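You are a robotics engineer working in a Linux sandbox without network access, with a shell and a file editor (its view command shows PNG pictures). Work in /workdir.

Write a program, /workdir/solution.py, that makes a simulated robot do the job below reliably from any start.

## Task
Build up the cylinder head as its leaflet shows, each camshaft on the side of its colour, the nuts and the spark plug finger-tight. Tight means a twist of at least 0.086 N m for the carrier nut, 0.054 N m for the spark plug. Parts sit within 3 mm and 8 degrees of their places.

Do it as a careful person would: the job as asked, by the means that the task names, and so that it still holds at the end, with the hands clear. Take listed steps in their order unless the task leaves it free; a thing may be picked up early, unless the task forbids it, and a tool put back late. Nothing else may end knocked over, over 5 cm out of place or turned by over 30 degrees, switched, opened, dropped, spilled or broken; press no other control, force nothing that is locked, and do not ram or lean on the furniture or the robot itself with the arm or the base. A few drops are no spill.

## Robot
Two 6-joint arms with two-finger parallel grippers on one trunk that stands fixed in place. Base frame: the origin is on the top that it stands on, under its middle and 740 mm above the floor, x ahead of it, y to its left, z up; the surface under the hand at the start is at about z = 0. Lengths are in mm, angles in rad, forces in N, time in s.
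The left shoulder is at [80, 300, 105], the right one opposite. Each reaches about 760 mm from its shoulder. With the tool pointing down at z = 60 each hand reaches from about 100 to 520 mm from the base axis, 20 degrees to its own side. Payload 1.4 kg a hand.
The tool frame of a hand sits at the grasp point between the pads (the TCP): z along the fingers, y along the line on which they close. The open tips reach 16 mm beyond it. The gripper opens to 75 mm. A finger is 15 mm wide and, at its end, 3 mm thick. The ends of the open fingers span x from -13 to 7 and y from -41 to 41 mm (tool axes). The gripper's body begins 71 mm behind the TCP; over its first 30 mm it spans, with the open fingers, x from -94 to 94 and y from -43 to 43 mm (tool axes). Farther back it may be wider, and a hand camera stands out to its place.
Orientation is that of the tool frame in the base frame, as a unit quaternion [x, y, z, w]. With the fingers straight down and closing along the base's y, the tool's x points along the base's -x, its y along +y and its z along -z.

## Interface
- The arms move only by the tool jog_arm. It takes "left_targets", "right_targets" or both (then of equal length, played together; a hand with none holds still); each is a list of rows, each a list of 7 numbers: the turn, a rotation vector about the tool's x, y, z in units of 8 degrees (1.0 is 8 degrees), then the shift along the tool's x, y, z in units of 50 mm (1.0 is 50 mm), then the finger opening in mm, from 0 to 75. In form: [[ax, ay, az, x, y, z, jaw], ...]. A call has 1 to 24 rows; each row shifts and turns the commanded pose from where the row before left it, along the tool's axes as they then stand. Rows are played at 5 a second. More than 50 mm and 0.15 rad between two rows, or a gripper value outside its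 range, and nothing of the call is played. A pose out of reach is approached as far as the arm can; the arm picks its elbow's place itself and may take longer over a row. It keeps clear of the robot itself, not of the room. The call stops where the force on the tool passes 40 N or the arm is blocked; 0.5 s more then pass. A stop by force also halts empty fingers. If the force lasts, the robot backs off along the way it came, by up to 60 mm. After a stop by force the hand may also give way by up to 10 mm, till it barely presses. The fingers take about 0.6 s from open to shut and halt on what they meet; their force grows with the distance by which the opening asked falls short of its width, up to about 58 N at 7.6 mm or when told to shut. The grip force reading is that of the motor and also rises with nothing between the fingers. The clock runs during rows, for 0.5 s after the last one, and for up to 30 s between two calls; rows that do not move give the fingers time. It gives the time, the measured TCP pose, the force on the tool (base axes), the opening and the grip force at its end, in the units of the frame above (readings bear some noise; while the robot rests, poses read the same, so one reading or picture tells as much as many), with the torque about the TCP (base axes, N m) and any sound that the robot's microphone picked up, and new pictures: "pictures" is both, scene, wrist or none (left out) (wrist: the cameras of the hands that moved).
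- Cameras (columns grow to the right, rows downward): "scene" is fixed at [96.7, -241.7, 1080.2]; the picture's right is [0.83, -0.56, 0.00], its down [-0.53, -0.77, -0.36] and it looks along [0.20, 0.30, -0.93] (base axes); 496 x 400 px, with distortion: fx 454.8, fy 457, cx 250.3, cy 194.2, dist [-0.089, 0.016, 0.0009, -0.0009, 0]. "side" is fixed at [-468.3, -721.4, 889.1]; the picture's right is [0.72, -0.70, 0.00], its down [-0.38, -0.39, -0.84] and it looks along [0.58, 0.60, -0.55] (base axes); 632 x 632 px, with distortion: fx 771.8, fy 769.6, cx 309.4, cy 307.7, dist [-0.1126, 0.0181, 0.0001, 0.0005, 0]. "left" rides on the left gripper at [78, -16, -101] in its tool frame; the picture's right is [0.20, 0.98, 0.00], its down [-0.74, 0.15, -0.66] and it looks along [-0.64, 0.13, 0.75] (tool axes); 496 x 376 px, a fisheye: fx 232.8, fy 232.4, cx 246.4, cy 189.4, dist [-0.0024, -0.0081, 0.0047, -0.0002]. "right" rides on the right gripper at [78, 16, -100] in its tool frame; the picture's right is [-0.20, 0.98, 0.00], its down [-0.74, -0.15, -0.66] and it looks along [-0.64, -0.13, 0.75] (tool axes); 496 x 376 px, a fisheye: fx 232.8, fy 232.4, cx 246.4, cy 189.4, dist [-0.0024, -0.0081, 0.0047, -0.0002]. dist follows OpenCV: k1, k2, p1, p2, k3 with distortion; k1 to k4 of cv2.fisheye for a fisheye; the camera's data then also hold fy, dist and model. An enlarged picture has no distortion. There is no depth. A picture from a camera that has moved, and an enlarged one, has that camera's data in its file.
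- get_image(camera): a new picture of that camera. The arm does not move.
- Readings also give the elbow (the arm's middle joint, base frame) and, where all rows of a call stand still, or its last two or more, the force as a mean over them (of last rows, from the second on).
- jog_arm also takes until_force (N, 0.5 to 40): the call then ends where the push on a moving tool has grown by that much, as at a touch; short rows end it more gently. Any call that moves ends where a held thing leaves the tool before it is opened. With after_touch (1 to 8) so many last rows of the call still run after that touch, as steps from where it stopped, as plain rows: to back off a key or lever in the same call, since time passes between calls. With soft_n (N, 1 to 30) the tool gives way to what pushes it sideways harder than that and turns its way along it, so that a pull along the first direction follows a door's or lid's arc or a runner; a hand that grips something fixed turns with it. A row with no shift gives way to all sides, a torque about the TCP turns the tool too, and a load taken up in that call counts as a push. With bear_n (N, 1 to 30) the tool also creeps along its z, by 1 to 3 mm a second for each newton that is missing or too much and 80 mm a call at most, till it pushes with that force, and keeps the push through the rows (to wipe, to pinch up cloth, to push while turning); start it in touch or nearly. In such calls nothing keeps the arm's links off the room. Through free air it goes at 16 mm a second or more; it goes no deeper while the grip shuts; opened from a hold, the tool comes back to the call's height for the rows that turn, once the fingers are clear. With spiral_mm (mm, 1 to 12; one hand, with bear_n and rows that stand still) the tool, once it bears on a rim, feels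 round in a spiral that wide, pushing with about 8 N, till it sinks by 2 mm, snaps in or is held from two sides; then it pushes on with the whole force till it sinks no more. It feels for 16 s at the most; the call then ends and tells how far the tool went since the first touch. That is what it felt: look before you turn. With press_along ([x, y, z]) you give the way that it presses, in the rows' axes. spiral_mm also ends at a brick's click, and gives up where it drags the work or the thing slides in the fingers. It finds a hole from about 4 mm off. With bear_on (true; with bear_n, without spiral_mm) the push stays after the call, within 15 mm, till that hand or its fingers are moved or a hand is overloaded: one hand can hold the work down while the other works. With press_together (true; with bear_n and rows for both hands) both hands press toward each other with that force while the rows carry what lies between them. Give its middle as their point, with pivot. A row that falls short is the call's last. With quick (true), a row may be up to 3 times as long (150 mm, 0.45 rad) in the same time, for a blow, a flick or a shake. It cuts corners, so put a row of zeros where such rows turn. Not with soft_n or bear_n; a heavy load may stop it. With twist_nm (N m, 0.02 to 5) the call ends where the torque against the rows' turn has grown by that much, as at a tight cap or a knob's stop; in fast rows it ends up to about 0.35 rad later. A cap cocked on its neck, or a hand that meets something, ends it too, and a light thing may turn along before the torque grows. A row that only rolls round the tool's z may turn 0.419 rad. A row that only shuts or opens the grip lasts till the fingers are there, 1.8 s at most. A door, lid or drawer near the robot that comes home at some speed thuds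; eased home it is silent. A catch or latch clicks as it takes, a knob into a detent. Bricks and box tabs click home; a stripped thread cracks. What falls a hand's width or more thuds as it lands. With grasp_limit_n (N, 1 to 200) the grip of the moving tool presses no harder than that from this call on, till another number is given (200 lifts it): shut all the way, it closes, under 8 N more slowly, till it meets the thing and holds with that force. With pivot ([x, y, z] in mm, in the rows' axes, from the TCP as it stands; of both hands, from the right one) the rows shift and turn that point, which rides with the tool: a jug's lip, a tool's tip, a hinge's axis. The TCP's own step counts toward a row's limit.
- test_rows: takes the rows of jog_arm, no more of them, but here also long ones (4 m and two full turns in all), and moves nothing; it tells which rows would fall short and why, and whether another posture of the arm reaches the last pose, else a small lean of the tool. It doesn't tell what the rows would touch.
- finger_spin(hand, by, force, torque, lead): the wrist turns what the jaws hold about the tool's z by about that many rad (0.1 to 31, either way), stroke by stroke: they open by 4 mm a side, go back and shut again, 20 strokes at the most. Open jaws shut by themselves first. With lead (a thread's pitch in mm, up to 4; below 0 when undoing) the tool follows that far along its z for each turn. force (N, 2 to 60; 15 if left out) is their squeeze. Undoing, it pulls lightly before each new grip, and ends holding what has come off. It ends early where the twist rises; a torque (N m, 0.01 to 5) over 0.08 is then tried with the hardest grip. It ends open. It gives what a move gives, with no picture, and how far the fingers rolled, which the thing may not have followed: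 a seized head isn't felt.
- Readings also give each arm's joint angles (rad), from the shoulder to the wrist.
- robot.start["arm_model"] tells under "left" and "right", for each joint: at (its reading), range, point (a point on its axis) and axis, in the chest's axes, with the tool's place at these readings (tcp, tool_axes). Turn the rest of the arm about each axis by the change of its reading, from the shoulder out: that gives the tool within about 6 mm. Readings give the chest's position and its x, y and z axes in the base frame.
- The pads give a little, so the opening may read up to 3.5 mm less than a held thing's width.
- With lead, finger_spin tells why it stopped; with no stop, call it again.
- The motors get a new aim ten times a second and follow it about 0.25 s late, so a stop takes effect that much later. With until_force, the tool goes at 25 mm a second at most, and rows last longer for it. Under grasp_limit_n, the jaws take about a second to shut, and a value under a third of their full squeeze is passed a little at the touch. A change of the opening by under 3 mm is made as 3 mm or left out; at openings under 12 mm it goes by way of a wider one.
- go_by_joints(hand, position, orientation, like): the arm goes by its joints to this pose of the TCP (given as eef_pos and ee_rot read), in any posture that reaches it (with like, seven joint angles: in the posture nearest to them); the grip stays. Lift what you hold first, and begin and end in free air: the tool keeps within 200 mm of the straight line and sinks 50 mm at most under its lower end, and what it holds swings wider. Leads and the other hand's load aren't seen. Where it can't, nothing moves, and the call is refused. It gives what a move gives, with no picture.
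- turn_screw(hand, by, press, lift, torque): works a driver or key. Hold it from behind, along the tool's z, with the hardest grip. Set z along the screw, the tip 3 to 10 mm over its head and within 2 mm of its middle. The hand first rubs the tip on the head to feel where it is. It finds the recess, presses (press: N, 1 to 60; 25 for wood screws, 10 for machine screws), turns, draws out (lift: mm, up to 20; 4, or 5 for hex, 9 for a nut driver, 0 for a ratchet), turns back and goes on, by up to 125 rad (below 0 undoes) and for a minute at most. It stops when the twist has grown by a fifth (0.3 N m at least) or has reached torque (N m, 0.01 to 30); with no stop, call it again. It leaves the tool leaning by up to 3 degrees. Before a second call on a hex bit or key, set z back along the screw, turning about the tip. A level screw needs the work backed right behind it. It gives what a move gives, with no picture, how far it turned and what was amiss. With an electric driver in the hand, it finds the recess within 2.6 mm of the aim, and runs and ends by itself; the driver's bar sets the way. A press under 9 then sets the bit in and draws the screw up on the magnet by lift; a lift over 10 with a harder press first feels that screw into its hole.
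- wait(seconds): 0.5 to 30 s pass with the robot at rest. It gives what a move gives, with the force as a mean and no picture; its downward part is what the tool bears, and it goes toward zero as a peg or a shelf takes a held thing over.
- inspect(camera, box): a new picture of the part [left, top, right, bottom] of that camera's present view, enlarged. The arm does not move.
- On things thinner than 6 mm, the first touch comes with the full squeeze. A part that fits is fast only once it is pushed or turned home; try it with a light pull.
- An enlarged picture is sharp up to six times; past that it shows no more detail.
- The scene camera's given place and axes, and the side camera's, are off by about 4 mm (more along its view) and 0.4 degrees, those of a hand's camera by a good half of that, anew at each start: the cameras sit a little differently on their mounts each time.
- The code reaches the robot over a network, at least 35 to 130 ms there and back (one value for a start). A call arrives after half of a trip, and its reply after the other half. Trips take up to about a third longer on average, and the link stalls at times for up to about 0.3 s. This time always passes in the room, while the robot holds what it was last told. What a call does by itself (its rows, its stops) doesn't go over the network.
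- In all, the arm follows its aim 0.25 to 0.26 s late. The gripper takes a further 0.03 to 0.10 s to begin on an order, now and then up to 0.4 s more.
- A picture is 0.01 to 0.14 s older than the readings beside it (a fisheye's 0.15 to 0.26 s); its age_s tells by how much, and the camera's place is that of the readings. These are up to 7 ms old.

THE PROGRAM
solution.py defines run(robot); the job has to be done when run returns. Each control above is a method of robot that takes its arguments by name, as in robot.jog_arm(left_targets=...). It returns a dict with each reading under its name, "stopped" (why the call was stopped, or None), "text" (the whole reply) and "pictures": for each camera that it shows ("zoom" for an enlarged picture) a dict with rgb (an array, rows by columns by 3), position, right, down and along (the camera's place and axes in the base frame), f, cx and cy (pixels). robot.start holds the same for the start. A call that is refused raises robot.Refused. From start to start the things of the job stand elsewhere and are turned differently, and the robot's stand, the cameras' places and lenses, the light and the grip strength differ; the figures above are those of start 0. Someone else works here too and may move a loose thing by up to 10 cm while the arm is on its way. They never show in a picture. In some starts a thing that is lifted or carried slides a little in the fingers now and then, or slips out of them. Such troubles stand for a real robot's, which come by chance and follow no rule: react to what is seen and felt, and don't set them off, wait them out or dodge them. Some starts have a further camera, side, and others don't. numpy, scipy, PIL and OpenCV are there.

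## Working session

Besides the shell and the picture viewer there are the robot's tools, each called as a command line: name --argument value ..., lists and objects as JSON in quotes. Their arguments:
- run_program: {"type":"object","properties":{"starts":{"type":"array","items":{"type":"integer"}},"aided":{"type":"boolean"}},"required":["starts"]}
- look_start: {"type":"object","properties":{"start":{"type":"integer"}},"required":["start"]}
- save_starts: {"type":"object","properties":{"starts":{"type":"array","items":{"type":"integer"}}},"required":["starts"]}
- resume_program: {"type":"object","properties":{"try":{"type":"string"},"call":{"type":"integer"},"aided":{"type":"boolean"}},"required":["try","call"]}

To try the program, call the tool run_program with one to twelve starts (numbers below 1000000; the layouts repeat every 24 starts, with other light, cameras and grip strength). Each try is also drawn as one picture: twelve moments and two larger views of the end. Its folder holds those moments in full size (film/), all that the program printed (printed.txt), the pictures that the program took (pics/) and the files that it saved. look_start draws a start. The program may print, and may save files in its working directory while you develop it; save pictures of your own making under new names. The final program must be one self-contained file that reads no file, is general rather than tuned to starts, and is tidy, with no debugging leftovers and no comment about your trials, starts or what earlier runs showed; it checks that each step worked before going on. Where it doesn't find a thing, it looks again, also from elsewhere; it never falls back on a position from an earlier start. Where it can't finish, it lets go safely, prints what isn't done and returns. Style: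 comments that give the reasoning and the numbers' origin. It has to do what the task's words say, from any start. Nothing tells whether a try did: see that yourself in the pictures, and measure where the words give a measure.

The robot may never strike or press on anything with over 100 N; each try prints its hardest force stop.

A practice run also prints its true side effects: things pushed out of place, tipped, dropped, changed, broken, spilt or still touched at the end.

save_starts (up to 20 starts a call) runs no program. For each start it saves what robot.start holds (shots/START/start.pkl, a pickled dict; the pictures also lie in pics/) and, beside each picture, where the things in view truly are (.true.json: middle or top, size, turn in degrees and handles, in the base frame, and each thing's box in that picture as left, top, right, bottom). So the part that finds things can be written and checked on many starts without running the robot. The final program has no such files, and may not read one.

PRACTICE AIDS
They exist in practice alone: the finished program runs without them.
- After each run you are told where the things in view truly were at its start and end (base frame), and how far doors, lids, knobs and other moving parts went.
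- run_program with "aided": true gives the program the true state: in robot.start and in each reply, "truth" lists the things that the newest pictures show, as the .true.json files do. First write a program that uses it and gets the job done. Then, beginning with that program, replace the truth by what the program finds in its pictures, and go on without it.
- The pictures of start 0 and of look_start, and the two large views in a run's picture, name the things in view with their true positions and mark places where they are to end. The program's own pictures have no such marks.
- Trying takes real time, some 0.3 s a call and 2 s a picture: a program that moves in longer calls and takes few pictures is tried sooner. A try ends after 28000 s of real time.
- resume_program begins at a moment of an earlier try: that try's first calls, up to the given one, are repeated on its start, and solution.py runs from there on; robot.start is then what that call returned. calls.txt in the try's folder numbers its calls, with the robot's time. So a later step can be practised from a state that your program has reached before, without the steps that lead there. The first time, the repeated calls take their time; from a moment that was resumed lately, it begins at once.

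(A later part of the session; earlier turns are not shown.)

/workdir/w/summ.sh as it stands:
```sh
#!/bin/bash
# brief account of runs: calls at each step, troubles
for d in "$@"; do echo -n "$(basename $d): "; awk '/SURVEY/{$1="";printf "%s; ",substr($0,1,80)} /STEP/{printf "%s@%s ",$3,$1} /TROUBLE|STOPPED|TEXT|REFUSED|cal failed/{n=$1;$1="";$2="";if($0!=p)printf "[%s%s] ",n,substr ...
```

run_program --starts '[130,131,132,133,134,135,136,137,138,139]'

```text
start 130: the program ran to its end; ended at 2272 s after 1102 calls; force stops 0; side effects: none; picture: runs/055_start130/film.png
truly, at the start (base frame, mm): blue inlet camshaft middle [466.0, 593.0, 34.0], turned -83.0 degrees; red exhaust camshaft middle [238.0, 290.0, 18.0], turned 94.0 degrees; bucket tappet middle [287.0, 535.0, 11.0], turned -47.0 degrees; bucket tappet middle [264.0, 592.0, 11.0], turned -84.0 degrees; bucket tappet middle [218.0, 656.0, 11.0], turned -81.0 degrees; bucket tappet middle [201.0, 451.0, 11.0], turned 170.0 degrees; dowel pin middle [381.0, 155.0, 12.0], turned 125.0 degrees; cam carrier middle [114.0, 456.0, 9.0], turned 34.0 degrees; dowel pin middle [416.0, 127.0, 12.0], turned 113.0 degrees; cam carrier middle [172.0, 169.0, 9.0], turned -7.0 degrees; carrier nut middle [514.0, 382.0, 6.0], turned -135.0 degrees; carrier nut middle [488.0, 459.0, 6.0], turned -153.0 degrees; carrier nut middle [294.0, 163.0, 6.0], turned -38.0 degrees; carrier nut middle [442.0, 180.0, 6.0], turned -39.0 degrees; spark plug middle [490.0, 202.0, 48.0], turned -91.0 degrees; gearbox mainshaft middle [365.0, -200.0, 104.0], turned -90.0 degrees
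truly, at the end (base frame, mm): blue inlet camshaft middle [402.0, 388.0, 98.0], turned -90.0 degrees; red exhaust camshaft middle [326.0, 388.0, 98.0], turned -90.0 degrees; bucket tappet middle [403.0, 360.0, 73.0], turned -1.0 degrees; bucket tappet middle [327.0, 361.0, 73.0], turned -114.0 degrees; bucket tappet middle [327.0, 399.0, 73.0], turned -81.0 degrees; bucket tappet middle [403.0, 399.0, 73.0], turned 50.0 degrees; dowel pin middle [365.0, 328.0, 99.0], turned 157.0 degrees; cam carrier middle [365.0, 432.0, 107.0], turned -90.0 degrees; dowel pin middle [365.0, 432.0, 99.0], turned 144.0 degrees; cam carrier middle [364.0, 328.0, 107.0], turned 90.0 degrees; carrier nut middle [426.0, 328.0, 122.0], turned -131.0 degrees; carrier nut middle [304.0, 432.0, 122.0], turned -85.0 degrees; carrier nut middle [304.0, 328.0, 122.0], turned 50.0 degrees; carrier nut middle [426.0, 432.0, 122.0], turned -11.0 degrees; spark plug middle [365.0, 380.0, 99.0], turned -1.0 degrees
END ok 15 calls 1102 real 1672 cpu 204

start 131: the program ran to its end; ended at 2316 s after 1138 calls; force stops 0; side effects: none; picture: runs/055_start131/film.png
truly, at the start (base frame, mm): blue inlet camshaft middle [457.0, 310.0, 34.0], turned -88.0 degrees; red exhaust camshaft middle [373.0, 307.0, 34.0], turned -88.0 degrees; bucket tappet middle [275.0, 223.0, 11.0], turned 75.0 degrees; bucket tappet middle [384.0, -64.0, 11.0], turned 23.0 degrees; bucket tappet middle [157.0, 254.0, 11.0], turned -13.0 degrees; bucket tappet middle [195.0, 0.0, 11.0], turned -1.0 degrees; dowel pin middle [207.0, -81.0, 12.0], turned 60.0 degrees; cam carrier middle [285.0, -121.0, 9.0], turned -96.0 degrees; dowel pin middle [489.0, 71.0, 12.0], turned -125.0 degrees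; cam carrier middle [152.0, 98.0, 9.0], turned 145.0 degrees; carrier nut middle [253.0, -28.0, 6.0], turned -61.0 degrees; carrier nut middle [511.0, -193.0, 6.0], turned 24.0 degrees; carrier nut middle [375.0, -188.0, 6.0], turned 84.0 degrees; carrier nut middle [391.0, -137.0, 6.0], turned -137.0 degrees; spark plug middle [458.0, -114.0, 48.0], turned -82.0 degrees; camshaft rest middle [415.0, 300.0, 16.0], turned -88.0 degrees
truly, at the end (base frame, mm): blue inlet camshaft middle [403.0, 88.0, 98.0], turned -90.0 degrees; red exhaust camshaft middle [326.0, 88.0, 98.0], turned -90.0 degrees; bucket tappet middle [403.0, 99.0, 73.0], turned -1.0 degrees; bucket tappet middle [403.0, 61.0, 73.0], turned -67.0 degrees; bucket tappet middle [327.0, 99.0, 73.0], turned -133.0 degrees; bucket tappet middle [327.0, 61.0, 73.0], turned 45.0 degrees; dowel pin middle [365.0, 132.0, 99.0], turned 90.0 degrees; cam carrier middle [365.0, 27.0, 107.0], turned -90.0 degrees; dowel pin middle [365.0, 28.0, 99.0], turned -35.0 degrees; cam carrier middle [365.0, 133.0, 107.0], turned -90.0 degrees; carrier nut middle [304.0, 132.0, 122.0], turned 5.0 degrees; carrier nut middle [304.0, 28.0, 122.0], turned 140.0 degrees; carrier nut middle [426.0, 132.0, 122.0], turned 110.0 degrees; carrier nut middle [426.0, 28.0, 122.0], turned -138.0 degrees; spark plug middle [365.0, 80.0, 99.0], turned -15.0 degrees
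END ok 15 calls 1138 real 1583 cpu 148

start 132: the program ran to its end; ended at 2521 s after 1321 calls; force stops 0; side effects: none; picture: runs/055_start132/film.png
truly, at the start (base frame, mm): blue inlet camshaft middle [483.0, 610.0, 34.0], turned -91.0 degrees; red exhaust camshaft middle [399.0, 611.0, 34.0], turned -91.0 degrees; bucket tappet middle [125.0, 532.0, 11.0], turned 146.0 degrees; bucket tappet middle [502.0, 411.0, 11.0], turned 85.0 degrees; bucket tappet middle [83.0, 592.0, 11.0], turned -175.0 degrees; bucket tappet middle [132.0, 329.0, 11.0], turned -2.0 degrees; dowel pin middle [270.0, 177.0, 12.0], turned 102.0 degrees; cam carrier middle [345.0, 244.0, 9.0], turned -80.0 degrees; dowel pin middle [486.0, 308.0, 12.0], turned -15.0 degrees; cam carrier middle [211.0, 435.0, 9.0], turned -178.0 degrees; carrier nut middle [230.0, 295.0, 6.0], turned 154.0 degrees; carrier nut middle [453.0, 229.0, 6.0], turned 103.0 degrees; carrier nut middle [206.0, 245.0, 6.0], turned 41.0 degrees; carrier nut middle [521.0, 306.0, 6.0], turned -176.0 degrees; spark plug middle [429.0, 108.0, 48.0], turned -95.0 degrees; gearbox mainshaft middle [365.0, -200.0, 104.0], turned -90.0 degrees
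truly, at the end (base frame, mm): blue inlet camshaft middle [402.0, 388.0, 98.0], turned -90.0 degrees; red exhaust camshaft middle [327.0, 387.0, 98.0], turned -90.0 degrees; bucket tappet middle [327.0, 361.0, 73.0], turned 100.0 degrees; bucket tappet middle [403.0, 361.0, 73.0], turned 175.0 degrees; bucket tappet middle [327.0, 399.0, 73.0], turned 81.0 degrees; bucket tappet middle [402.0, 399.0, 73.0], turned -136.0 degrees; dowel pin middle [365.0, 432.0, 99.0], turned 132.0 degrees; cam carrier middle [364.0, 328.0, 107.0], turned -90.0 degrees; dowel pin middle [365.0, 328.0, 99.0], turned -15.0 degrees; cam carrier middle [365.0, 432.0, 107.0], turned 90.0 degrees; carrier nut middle [304.0, 432.0, 122.0], turned -86.0 degrees; carrier nut middle [426.0, 432.0, 122.0], turned 169.0 degrees; carrier nut middle [304.0, 328.0, 122.0], turned 50.0 degrees; carrier nut middle [426.0, 328.0, 122.0], turned -141.0 degrees; spark plug middle [365.0, 380.0, 99.0], turned 0.0 degrees
END ok 15 calls 1321 real 1687 cpu 156

start 133: the program ran to its end; ended at 2597 s after 1333 calls; force stops 0; side effects: none; picture: runs/055_start133/film.png
truly, at the start (base frame, mm): blue inlet camshaft middle [464.0, 295.0, 34.0], turned -101.0 degrees; red exhaust camshaft middle [223.0, 330.0, 18.0], turned 102.0 degrees; bucket tappet middle [528.0, 168.0, 11.0], turned -43.0 degrees; bucket tappet middle [254.0, 253.0, 11.0], turned 73.0 degrees; bucket tappet middle [240.0, 157.0, 11.0], turned 52.0 degrees; bucket tappet middle [258.0, 38.0, 11.0], turned 101.0 degrees; dowel pin middle [478.0, 193.0, 12.0], turned 120.0 degrees; cam carrier middle [215.0, 17.0, 9.0], turned 2.0 degrees; dowel pin middle [377.0, 185.0, 12.0], turned 150.0 degrees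; cam carrier middle [267.0, -124.0, 9.0], turned 118.0 degrees; carrier nut middle [520.0, 1.0, 6.0], turned 147.0 degrees; carrier nut middle [297.0, 215.0, 6.0], turned -35.0 degrees; carrier nut middle [510.0, 73.0, 6.0], turned -112.0 degrees; carrier nut middle [192.0, 219.0, 6.0], turned -53.0 degrees; spark plug middle [391.0, -181.0, 48.0], turned -97.0 degrees; large golden gear middle [377.0, -285.0, 19.0], turned -90.0 degrees
truly, at the end (base frame, mm): blue inlet camshaft middle [404.0, 87.0, 98.0], turned -90.0 degrees; red exhaust camshaft middle [328.0, 87.0, 98.0], turned -90.0 degrees; bucket tappet middle [403.0, 99.0, 73.0], turned -117.0 degrees; bucket tappet middle [327.0, 100.0, 73.0], turned 30.0 degrees; bucket tappet middle [327.0, 61.0, 73.0], turned 127.0 degrees; bucket tappet middle [403.0, 61.0, 73.0], turned -20.0 degrees; dowel pin middle [365.0, 132.0, 99.0], turned 120.0 degrees; cam carrier middle [365.0, 28.0, 107.0], turned 90.0 degrees; dowel pin middle [365.0, 28.0, 99.0], turned -121.0 degrees; cam carrier middle [365.0, 132.0, 107.0], turned -90.0 degrees; carrier nut middle [426.0, 132.0, 122.0], turned 123.0 degrees; carrier nut middle [304.0, 132.0, 122.0], turned -56.0 degrees; carrier nut middle [426.0, 28.0, 122.0], turned -113.0 degrees; carrier nut middle [304.0, 28.0, 122.0], turned -71.0 degrees; spark plug middle [365.0, 80.0, 99.0], turned -14.0 degrees
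END ok 15 calls 1333 real 1793 cpu 190

start 134: the program ran to its end; ended at 2422 s after 1233 calls; force stops 0; side effects: none; picture: runs/055_start134/film.png
truly, at the start (base frame, mm): blue inlet camshaft middle [479.0, 290.0, 34.0], turned -85.0 degrees; red exhaust camshaft middle [215.0, 167.0, 18.0], turned -160.0 degrees; bucket tappet middle [257.0, 341.0, 11.0], turned 47.0 degrees; bucket tappet middle [524.0, 80.0, 11.0], turned 171.0 degrees; bucket tappet middle [316.0, 299.0, 11.0], turned -76.0 degrees; bucket tappet middle [262.0, 251.0, 11.0], turned 137.0 degrees; dowel pin middle [494.0, 169.0, 12.0], turned -53.0 degrees; cam carrier middle [165.0, 33.0, 9.0], turned 86.0 degrees; dowel pin middle [258.0, -92.0, 12.0], turned 146.0 degrees; cam carrier middle [462.0, -210.0, 9.0], turned 98.0 degrees; carrier nut middle [158.0, -195.0, 6.0], turned -52.0 degrees; carrier nut middle [327.0, -57.0, 6.0], turned -141.0 degrees; carrier nut middle [306.0, -98.0, 6.0], turned 168.0 degrees; carrier nut middle [375.0, -43.0, 6.0], turned 114.0 degrees; spark plug middle [450.0, -131.0, 48.0], turned -110.0 degrees; large golden gear middle [377.0, -285.0, 19.0], turned -90.0 degrees
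truly, at the end (base frame, mm): blue inlet camshaft middle [404.0, 88.0, 98.0], turned -90.0 degrees; red exhaust camshaft middle [327.0, 89.0, 98.0], turned -90.0 degrees; bucket tappet middle [327.0, 98.0, 73.0], turned 3.0 degrees; bucket tappet middle [403.0, 61.0, 73.0], turned 157.0 degrees; bucket tappet middle [327.0, 61.0, 73.0], turned -121.0 degrees; bucket tappet middle [403.0, 99.0, 73.0], turned 107.0 degrees; dowel pin middle [365.0, 132.0, 99.0], turned -37.0 degrees; cam carrier middle [365.0, 27.0, 107.0], turned 90.0 degrees; dowel pin middle [365.0, 28.0, 99.0], turned -137.0 degrees; cam carrier middle [365.0, 132.0, 107.0], turned -90.0 degrees; carrier nut middle [304.0, 28.0, 122.0], turned 35.0 degrees; carrier nut middle [304.0, 132.0, 122.0], turned -115.0 degrees; carrier nut middle [426.0, 132.0, 122.0], turned -115.0 degrees; carrier nut middle [426.0, 28.0, 122.0], turned 140.0 degrees; spark plug middle [365.0, 80.0, 99.0], turned -31.0 degrees
END ok 15 calls 1233 real 1701 cpu 160

start 135: the program ran to its end; ended at 2284 s after 1104 calls; force stops 0; side effects: none; picture: runs/055_start135/film.png
truly, at the start (base frame, mm): blue inlet camshaft middle [447.0, 353.0, 34.0], turned -87.0 degrees; red exhaust camshaft middle [131.0, 102.0, 18.0], turned 2.0 degrees; bucket tappet middle [524.0, 374.0, 11.0], turned -137.0 degrees; bucket tappet middle [235.0, 109.0, 11.0], turned 104.0 degrees; bucket tappet middle [248.0, 253.0, 11.0], turned -3.0 degrees; bucket tappet middle [518.0, 131.0, 11.0], turned 63.0 degrees; dowel pin middle [313.0, -96.0, 12.0], turned -133.0 degrees; cam carrier middle [440.0, -22.0, 9.0], turned 88.0 degrees; dowel pin middle [498.0, 91.0, 12.0], turned -116.0 degrees;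 cam carrier middle [138.0, -101.0, 9.0], turned -140.0 degrees; carrier nut middle [260.0, -71.0, 6.0], turned -55.0 degrees; carrier nut middle [232.0, 171.0, 6.0], turned 69.0 degrees; carrier nut middle [301.0, -37.0, 6.0], turned 106.0 degrees; carrier nut middle [330.0, -145.0, 6.0], turned 50.0 degrees; spark plug middle [469.0, -147.0, 48.0], turned -92.0 degrees; double sliding gear middle [370.0, -330.0, 29.0], turned -90.0 degrees
truly, at the end (base frame, mm): blue inlet camshaft middle [403.0, 137.0, 98.0], turned -90.0 degrees; red exhaust camshaft middle [327.0, 138.0, 98.0], turned -90.0 degrees; bucket tappet middle [327.0, 149.0, 73.0], turned 160.0 degrees; bucket tappet middle [403.0, 149.0, 73.0], turned 104.0 degrees; bucket tappet middle [327.0, 111.0, 73.0], turned -34.0 degrees; bucket tappet middle [403.0, 111.0, 73.0], turned 62.0 degrees; dowel pin middle [365.0, 182.0, 99.0], turned -104.0 degrees; cam carrier middle [365.0, 79.0, 107.0], turned 90.0 degrees; dowel pin middle [365.0, 78.0, 99.0], turned -11.0 degrees; cam carrier middle [365.0, 182.0, 107.0], turned -90.0 degrees; carrier nut middle [426.0, 182.0, 122.0], turned 19.0 degrees; carrier nut middle [304.0, 182.0, 122.0], turned -175.0 degrees; carrier nut middle [426.0, 78.0, 122.0], turned 161.0 degrees; carrier nut middle [304.0, 78.0, 122.0], turned 124.0 degrees; spark plug middle [365.0, 130.0, 99.0], turned -14.0 degrees
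END ok 15 calls 1104 real 1604 cpu 137

start 136: the program ran to its end; ended at 2273 s after 1167 calls; force stops 0; side effects: none; picture: runs/055_start136/film.png
truly, at the start (base frame, mm): blue inlet camshaft middle [470.0, 258.0, 34.0], turned -118.0 degrees; red exhaust camshaft middle [192.0, 76.0, 18.0], turned -56.0 degrees; bucket tappet middle [516.0, 12.0, 11.0], turned 135.0 degrees; bucket tappet middle [227.0, 288.0, 11.0], turned 89.0 degrees; bucket tappet middle [202.0, 349.0, 11.0], turned 27.0 degrees; bucket tappet middle [195.0, 198.0, 11.0], turned 121.0 degrees; dowel pin middle [369.0, -201.0, 12.0], turned -114.0 degrees; cam carrier middle [328.0, -65.0, 9.0], turned 95.0 degrees; dowel pin middle [206.0, -30.0, 12.0], turned 170.0 degrees; cam carrier middle [299.0, -147.0, 9.0], turned -75.0 degrees; carrier nut middle [87.0, -31.0, 6.0], turned -72.0 degrees; carrier nut middle [217.0, -82.0, 6.0], turned -160.0 degrees; carrier nut middle [124.0, -80.0, 6.0], turned -115.0 degrees; carrier nut middle [174.0, -162.0, 6.0], turned -79.0 degrees; spark plug middle [462.0, -149.0, 48.0], turned -89.0 degrees; large golden gear middle [377.0, -285.0, 19.0], turned -90.0 degrees
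truly, at the end (base frame, mm): blue inlet camshaft middle [404.0, 88.0, 98.0], turned -90.0 degrees; red exhaust camshaft middle [328.0, 89.0, 98.0], turned -90.0 degrees; bucket tappet middle [403.0, 61.0, 73.0], turned 135.0 degrees; bucket tappet middle [327.0, 61.0, 73.0], turned 103.0 degrees; bucket tappet middle [327.0, 99.0, 73.0], turned -34.0 degrees; bucket tappet middle [403.0, 99.0, 73.0], turned 61.0 degrees; cam carrier middle [365.0, 27.0, 107.0], turned 90.0 degrees; dowel pin middle [365.0, 28.0, 99.0], turned -128.0 degrees; cam carrier middle [365.0, 132.0, 107.0], turned -90.0 degrees; carrier nut middle [304.0, 132.0, 122.0], turned 64.0 degrees; carrier nut middle [426.0, 28.0, 122.0], turned -175.0 degrees; carrier nut middle [426.0, 132.0, 122.0], turned 5.0 degrees; carrier nut middle [304.0, 28.0, 122.0], turned -100.0 degrees; spark plug middle [365.0, 80.0, 99.0], turned -1.0 degrees
END ok 15 calls 1167 real 1606 cpu 150

start 137: the program ran to its end; ended at 2108 s after 1036 calls; force stops 0; side effects: none; picture: runs/055_start137/film.png
truly, at the start (base frame, mm): blue inlet camshaft middle [424.0, 604.0, 34.0], turned -93.0 degrees; red exhaust camshaft middle [340.0, 609.0, 34.0], turned -93.0 degrees; bucket tappet middle [493.0, 499.0, 11.0], turned -158.0 degrees; bucket tappet middle [292.0, 208.0, 11.0], turned 75.0 degrees; bucket tappet middle [123.0, 559.0, 11.0], turned -126.0 degrees; bucket tappet middle [327.0, 483.0, 11.0], turned 76.0 degrees; dowel pin middle [201.0, 347.0, 12.0], turned 29.0 degrees; cam carrier middle [188.0, 432.0, 9.0], turned 95.0 degrees; dowel pin middle [515.0, 437.0, 12.0], turned 22.0 degrees; cam carrier middle [399.0, 218.0, 9.0], turned -38.0 degrees; carrier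 nut middle [191.0, 127.0, 6.0], turned -124.0 degrees; carrier nut middle [280.0, 253.0, 6.0], turned 82.0 degrees; carrier nut middle [503.0, 340.0, 6.0], turned 0.0 degrees; carrier nut middle [257.0, 368.0, 6.0], turned 50.0 degrees; spark plug middle [499.0, 208.0, 48.0], turned -88.0 degrees; gearbox mainshaft middle [365.0, -200.0, 104.0], turned -90.0 degrees
truly, at the end (base frame, mm): blue inlet camshaft middle [402.0, 388.0, 98.0], turned -90.0 degrees; red exhaust camshaft middle [326.0, 389.0, 98.0], turned -90.0 degrees; bucket tappet middle [327.0, 361.0, 73.0], turned 120.0 degrees; bucket tappet middle [327.0, 399.0, 73.0], turned 99.0 degrees; bucket tappet middle [403.0, 361.0, 73.0], turned 106.0 degrees; dowel pin middle [365.0, 328.0, 99.0], turned -1.0 degrees; cam carrier middle [364.0, 432.0, 107.0], turned 90.0 degrees; dowel pin middle [365.0, 432.0, 99.0], turned -82.0 degrees; cam carrier middle [365.0, 328.0, 107.0], turned -90.0 degrees; carrier nut middle [304.0, 328.0, 122.0], turned -26.0 degrees; carrier nut middle [426.0, 432.0, 122.0], turned 141.0 degrees; carrier nut middle [426.0, 328.0, 122.0], turned 3.0 degrees; carrier nut middle [304.0, 432.0, 122.0], turned 50.0 degrees; spark plug middle [365.0, 380.0, 99.0], turned 0.0 degrees; end cover middle [295.0, -560.0, 14.0], turned -90.0 degrees
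END ok 15 calls 1036 real 1448 cpu 138

start 138: the program ran to its end; ended at 2504 s after 1300 calls; force stops 0; side effects: none; picture: runs/055_start138/film.png
truly, at the start (base frame, mm): blue inlet camshaft middle [482.0, 602.0, 34.0], turned -102.0 degrees; red exhaust camshaft middle [163.0, 531.0, 18.0], turned 144.0 degrees; bucket tappet middle [502.0, 453.0, 11.0], turned -160.0 degrees; bucket tappet middle [228.0, 287.0, 11.0], turned 170.0 degrees; bucket tappet middle [95.0, 626.0, 11.0], turned 138.0 degrees; bucket tappet middle [261.0, 576.0, 11.0], turned 112.0 degrees; dowel pin middle [476.0, 335.0, 12.0], turned 96.0 degrees; cam carrier middle [150.0, 291.0, 9.0], turned -169.0 degrees; dowel pin middle [235.0, 358.0, 12.0], turned -42.0 degrees; cam carrier middle [361.0, 169.0, 9.0], turned 75.0 degrees; carrier nut middle [339.0, 225.0, 6.0], turned -27.0 degrees; carrier nut middle [543.0, 86.0, 6.0], turned 119.0 degrees; carrier nut middle [275.0, 238.0, 6.0], turned -129.0 degrees; carrier nut middle [196.0, 130.0, 6.0], turned -102.0 degrees; spark plug middle [487.0, 206.0, 48.0], turned -103.0 degrees; pin stand middle [496.0, 243.0, 12.0], turned -103.0 degrees
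truly, at the end (base frame, mm): blue inlet camshaft middle [403.0, 387.0, 98.0], turned -90.0 degrees; red exhaust camshaft middle [327.0, 389.0, 98.0], turned -90.0 degrees; bucket tappet middle [403.0, 361.0, 73.0], turned -114.0 degrees; bucket tappet middle [402.0, 399.0, 73.0], turned 140.0 degrees; bucket tappet middle [327.0, 399.0, 73.0], turned 100.0 degrees; bucket tappet middle [327.0, 361.0, 73.0], turned 112.0 degrees; dowel pin middle [365.0, 328.0, 99.0], turned 81.0 degrees; cam carrier middle [365.0, 432.0, 107.0], turned -90.0 degrees; dowel pin middle [365.0, 432.0, 99.0], turned -147.0 degrees; cam carrier middle [365.0, 328.0, 107.0], turned 90.0 degrees; carrier nut middle [426.0, 328.0, 122.0], turned 94.0 degrees; carrier nut middle [426.0, 432.0, 122.0], turned -146.0 degrees; carrier nut middle [304.0, 432.0, 122.0], turned -101.0 degrees; carrier nut middle [304.0, 328.0, 122.0], turned -26.0 degrees; spark plug middle [365.0, 380.0, 99.0], turned -16.0 degrees
END ok 15 calls 1300 real 1811 cpu 181

start 139: the program ran to its end; ended at 2573 s after 1287 calls; force stops 0; side effects: none; picture: runs/055_start139/film.png
truly, at the start (base frame, mm): blue inlet camshaft middle [501.0, 315.0, 34.0], turned -100.0 degrees; red exhaust camshaft middle [418.0, 329.0, 34.0], turned -100.0 degrees; bucket tappet middle [296.0, 349.0, 11.0], turned 22.0 degrees; bucket tappet middle [297.0, 277.0, 11.0], turned -111.0 degrees; bucket tappet middle [143.0, 234.0, 11.0], turned 122.0 degrees; bucket tappet middle [514.0, 155.0, 11.0], turned 176.0 degrees; dowel pin middle [226.0, 218.0, 12.0], turned 6.0 degrees; cam carrier middle [241.0, 23.0, 9.0], turned 61.0 degrees; dowel pin middle [596.0, -104.0, 12.0], turned -17.0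 degrees; cam carrier middle [316.0, -72.0, 9.0], turned -115.0 degrees; carrier nut middle [410.0, -26.0, 6.0], turned 134.0 degrees; carrier nut middle [202.0, 182.0, 6.0], turned 24.0 degrees; carrier nut middle [438.0, -122.0, 6.0], turned -73.0 degrees; carrier nut middle [485.0, 80.0, 6.0], turned 117.0 degrees; spark plug middle [511.0, -59.0, 48.0], turned -90.0 degrees; double sliding gear middle [370.0, -330.0, 29.0], turned -90.0 degrees
truly, at the end (base frame, mm): blue inlet camshaft middle [402.0, 138.0, 98.0], turned -90.0 degrees; red exhaust camshaft middle [327.0, 138.0, 98.0], turned -90.0 degrees; bucket tappet middle [327.0, 149.0, 73.0], turned -8.0 degrees; bucket tappet middle [403.0, 149.0, 73.0], turned 174.0 degrees; bucket tappet middle [327.0, 111.0, 73.0], turned 151.0 degrees; bucket tappet middle [403.0, 111.0, 73.0], turned 160.0 degrees; dowel pin middle [365.0, 78.0, 99.0], turned 112.0 degrees; cam carrier middle [365.0, 79.0, 107.0], turned 90.0 degrees; dowel pin middle [365.0, 182.0, 99.0], turned -2.0 degrees; cam carrier middle [365.0, 182.0, 107.0], turned -90.0 degrees; carrier nut middle [426.0, 78.0, 122.0], turned 124.0 degrees; carrier nut middle [304.0, 182.0, 122.0], turned 125.0 degrees; carrier nut middle [304.0, 78.0, 122.0], turned -26.0 degrees; carrier nut middle [426.0, 182.0, 122.0], turned -101.0 degrees; spark plug middle [365.0, 130.0, 99.0], turned -31.0 degrees
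END ok 15 calls 1287 real 1797 cpu 213
```

```bash
cd /workdir; w/summ.sh runs/055*; for r in runs/055*; do echo "$r: $(grep -E 'confirm cam' $r/log.txt | awk '{print $NF}' | tr '\n' ' ')"; done
```

```text
055_start130:  SURVEY 130 err [-1. 5.] max 5 ['stand 0.62', 'FALSE carrier [483. 592. 9.] 0.63; 0@53 1@91 2@126 3@156 4@194 5@345 6@377 7@406 8@444 9@487 10@525 [529  the carrier is not where it was] 11@615 12@734 13@858 14@978  FINAL {} END ok
055_start131:  SURVEY 131 err [ 1. -6.] max 2 [' rest 0.48', 'stand 0.72'] missed []; 0@61 1@99 2@130 3@159 4@208 5@380 6@419 7@452 8@487 9@522 10@575 11@618 12@760 13@873 14@997  FINAL {} END ok
055_start132:  SURVEY 132 err [-2. -6.] max 3 [' rest 0.44', 'stand 0.66'] missed []; 0@48 1@79 2@200 3@246 4@286 5@457 6@501 7@533 8@611 9@659 10@736 [752  stopped in row 5 (left hand): the held thi] [752  the left arm was stopped: stopped in row 5] 11@814 12@934 13@1052 14@1180  FINAL {} END ok
055_start133:  SURVEY 133 err [6. 8.] max 4 [' rest 0.55', 'stand 0.69'] missed []; 0@59 1@102 2@154 3@201 4@236 5@392 6@436 7@465 8@514 (relay) (relay) (relay) 9@670 10@706 11@749 12@910 13@1042 14@1184  FINAL {} END ok
055_start134:  SURVEY 134 err [-5. 1.] max 2 [' rest 0.60', 'stand 0.79'] missed []; 0@61 1@91 2@123 3@154 4@200 5@352 6@381 7@424 8@486 9@521 10@584 (relay) 11@661 [732  the nut did not go in] 12@843 13@971 14@1092  FINAL {} END ok
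055_start135:  SURVEY 135 err [4. 3.] max 2 [' rest 0.56', 'stand 0.56'] missed []; 0@58 1@90 2@123 3@165 4@195 5@344 6@378 7@412 8@454 9@501 10@550 11@597 12@717 13@840 14@965  FINAL {} END ok
055_start136:  SURVEY 136 err [ 4. -4.] max 3 [' rest 0.65', 'stand 0.71'] missed []; 0@60 1@119 2@153 3@183 4@213 5@373 6@411 7@458 8@496 9@528 10@569 11@624 12@779 13@906 14@1031  FINAL {} END ok
055_start137:  SURVEY 137 err [ 6. -3.] max 2 [' rest 0.52', 'stand 0.70', 'FALSE dowel [521. ; 0@35 1@64 2@101 3@134 4@171 5@316 6@350 7@380 8@419 9@457 10@498 11@536 12@664 13@772 [890  the nut did not screw home] 14@901  FINAL {} END ok
055_start138:  SURVEY 138 err [8. 4.] max 2 [' rest 0.65', 'stand 0.64'] missed []; 0@53 1@88 2@126 3@165 [169  the tappet is not where it was] 4@211 5@380 6@408 7@445 8@503 (relay) (relay) 9@631 10@679 11@741 12@886 13@1020 14@1152  FINAL {} END ok
055_start139:  SURVEY 139 err [-9. 6.] max 3 [' rest 0.55', 'stand 0.71'] missed []; 0@62 [65  the tappet is not where it was] 1@101 2@134 3@175 4@203 5@385 6@427 7@485 (relay) (relay) 8@631 9@675 10@721 11@756 (relay) 12@918 13@1034 14@1135  FINAL {} END ok
runs/055_start130: 3.38 2.36 
runs/055_start131: 2.92 2.40 
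runs/055_start132: 4.14 4.78 
runs/055_start133: 2.68 2.51 
runs/055_start134: 1.42 3.88 
runs/055_start135: 2.92 2.25 
runs/055_start136: 2.62 5.25 
runs/055_start137: 2.33 4.49 
runs/055_start138: 3.44 2.93 
runs/055_start139: 9.82 3.25 4.61 
```

```bash
cd /workdir; grep -E "confirm tappet|SURVEY" runs/055_start137/log.txt | cut -c1-250; awk '$1>=872 && $1<=902' runs/055_start137/log.txt | cut -c1-140; echo; awk '$1>=79 && $1<=200' runs/055_start132/log.txt | cut -c1-140 | head -70
```

```text
35 SURVEY 137 err [ 6. -3.] max 2 [' rest 0.52', 'stand 0.70', 'FALSE dowel [521. 434.  12.] 0.87'] missed []
64   confirm tappet [-0.28 -0.38 -0.77] 0.45
101   confirm tappet [0.21 0.05 -0.54] 0.33
134   confirm tappet [-0.17 0.46 -0.32] 0.17
171   confirm tappet [-0.12 -0.32 -0.19] 0.75
872     turn 15 1.45 120.00 [-0.97 2.14 0.64] M 0.06 gap 11.90
875     turn 16 1.04 15.00 [-0.69 1.19 1.39] M 0.09 gap 11.90
876     turn 16 1.04 30.00 [-0.66 1.19 1.38] M 0.07 gap 11.90
877     turn 16 1.04 45.00 [-1.11 2.11 0.72] M 0.11 gap 11.90
878     turn 16 1.04 60.00 [-0.88 1.44 0.93] M 0.05 gap 11.90
879     turn 16 1.04 75.00 [-1.05 1.67 1.03] M 0.08 gap 11.90
880     turn 16 1.04 90.00 [-1.11 2.15 0.75] M 0.06 gap 11.90
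881     turn 16 1.04 105.00 [-1.27 2.55 1.05] M 0.08 gap 11.90
882     turn 16 1.04 120.00 [-1.31 2.46 0.95] M 0.09 gap 11.90
885     turn 17 0.62 15.00 [-1.12 1.14 0.2 ] M 0.22 gap 12.10
886     turn 17 0.62 30.00 [-0.92 1.21 0.35] M 0.41 gap 12.10
889    head 0.73 155 [0.52 -0.31 0.26]
890    part 0.89 [0.08 0.31 1.39] [-0.13 0.01 -24.92] 
890   confirm nut [-0.11 0.12 1.83] 0.13
890 TROUBLE the nut did not screw home
891  tighten left grasp 1 6.35 120.00
894    head 0.76 456 [-0.06 -1.56 -0.53]
897     turn 0 1.83 120.00 [-1.53 0.72 0.05] M 0.49 gap 13.30
900    head 0.82 252 [0.32 1.14 -0.67]
901    part 0.87 [0.19 0.5 -0.76] [-0.01 0.06 20.06] 
901   confirm nut [0.35 0.33 0.43] 0.06
901 SNAP clock 1799 real 1291 cpu 130 rss 268
901 STEP 14 nut
902  fetch nut [198. 125. 5.] left grasp 0 0.52 2.17

79    part 0.89 [-0.35 -0.01 -0.3 ] [0.16 0.17 0. ] 
79   confirm tappet [-0.29 -0.06 0.41] 0.14
79 SNAP clock 148 real 259 cpu 44 rss 289
79 STEP 1 tappet
82  fetch tappet [131. 322. 11.] left grasp 7 1.67 5.98
85    part 0.87 [-2.36 -0.3 -0.05] [0.21 0.09 -0. ] 
88    part 0.95 [0.2 1.09 -0.27] [0.21 0.02 0. ] 
97    grasp [0.2 0.18 0.06] gap 24.80 49.50
98    load [0. 0. 0. 0. 0. 0.]
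99    loose 0.94 0.95 [0. 0. -0.02 -0.01 0.01 0.01]
99    held 0.94 0.74 24.80 [0.46 0.25 -0.4 -0.08 0.02 -0.02] 
99  deliver seat 4.28 0.00 -0.05
103    head 0.88 767 [0.71 -1.97 -0.62]
104    loose 0.91 0.91 [-0.01 -0. 0.01 0.01 0.03 -0.01]
104    held 0.91 0.87 24.80 [-0.02 -0.02 0.12 0.01 0.16 0. ] 
116    head 0.32 299 [0.07 1.13 0.5 ]
117    head 0.88 706 [0.42 1.72 -0.04]
117    aim [-0.33 -1.71 -1.05] [-0.44 -0.71 -0.26]
121    head 0.68 307 [0.2 -1.23 -0.37]
121    aim [-0.21 1.34 0.13] [0.52 -0.52 -0.63]
132    head 0.56 296 [-0.1 1.3 -0.12]
132    aim [0.21 -0.5 2.02] [-0.3 -0.33 -2.18]
139    head 0.74 313 [-0.07 -1.22 -0.04]
139    aim [-0.03 1.13 -1.12] [0.49 -0.61 -0.95]
140     dip 13.00 [-0.29 -1.32 14.55] 
141     z 9.50 [2.73 -0.18 12.81] [4.6, -0.2, 0.2] 
142     z 6.00 [1.55 -0.4 9.1 ] [-0.4, -0.3, 0.3] 
143     z 2.50 [1.9 -0.89 7.4 ] [-2.9, 0.5, -0.4] 
144     z -1.00 [1.9 -1.04 1.64] [-2.1, -0.4, -0.4] 
145     z -4.50 [2.06 -0.81 1.38] [3.3, 0.0, 0.2] 
145    unload [-1.45 7.43 16.78 -38.86 8.33 7.92] [-0.87 6.77 10.07 8.92 2.58 2.45]
147    risen [2.38 0.24 17.49]
148    head 0.77 459 [-0.26 1.08 0.19]
149    part 0.95 [-1.33 0.6 -1.71] [-0.51 0.66 -0. ] 
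149   confirm tappet [0.18 0.34 1.91] 0.71
149  fetch tappet [401. 393. 75.] left grasp 0 5.59 9.05
152    head 0.87 823 [0.06 0.36 -0.38]
153    part 0.93 [0.32 -0.34 -2.17] [-0.36 0.32 -0. ] 
156    part 0.92 [-0.2 -0.33 -0.27] [-0.28 -0.82 -0.01] 
163    grasp [0.14 -1.89 -1.89] gap 24.80 49.90
164    load [0. 0. 0. 0. 0. 0.]
165    loose 0.88 0.88 [0.04 0.01 -0.03 -0.04 -0.03 -0.01]
165    held 0.88 0.65 24.80 [0.1 0.28 0.31 -0.04 -0.2 -0.01] 
165  deliver seat 2.39 0.00 -0.05
166    head 0.84 752 [-0.09 0.56 -0.07]
167    loose 0.86 0.86 [0.01 0. -0.01 -0.02 -0.01 -0.01]
167    held 0.86 0.87 24.80 [0.01 0.01 0.01 0. 0.02 -0. ] 
179    head 0.83 313 [1.14 0.26 0.05]
179    aim [-1.17 -0.39 -0.73] [0.13 -1.16 1.4 ]
190    head 0.83 324 [-0.14 -1.19 -0.11]
190    aim [0.26 0.42 1.86] [0.35 -1.97 -2.21]
191     dip 13.00 [-1.19 0.05 13.21] 
192     z 9.50 [1.08 -1.32 6.3 ] [5.2, 1.8, 1.0] 
193     z 6.00 [1.64 -1.84 4.43] [5.4, 1.4, 1.2] 
194     z 2.50 [0.85 -1.1 0.83] [3.6, 0.9, 1.0] 
195     z -1.00 [0.94 -1.16 -0.89] [2.3, 1.0, 1.7] 
196     z -4.50 [1.09 -0.54 -0.92] [3.2, -0.1, 2.5] 
196    unload [-1.46 -2.5 10.46 -10.88 1.11 1.98] [-0.88 -1.5 -6.27 -6.53 -0.67 -1.19]
198    risen [1.57 -0.12 14.27]
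199    head 0.85 474 [-1.09 -0.38 0.12]
200    part 0.95 [-1.47 0.21 0.36] [-0.7 0.05 -0. ] 
200   confirm tappet [-0.56 -0.27 -0.44] 0.32
200 SNAP clock 308 real 369 cpu 52 rss 289
200 STEP 2 tappet
```

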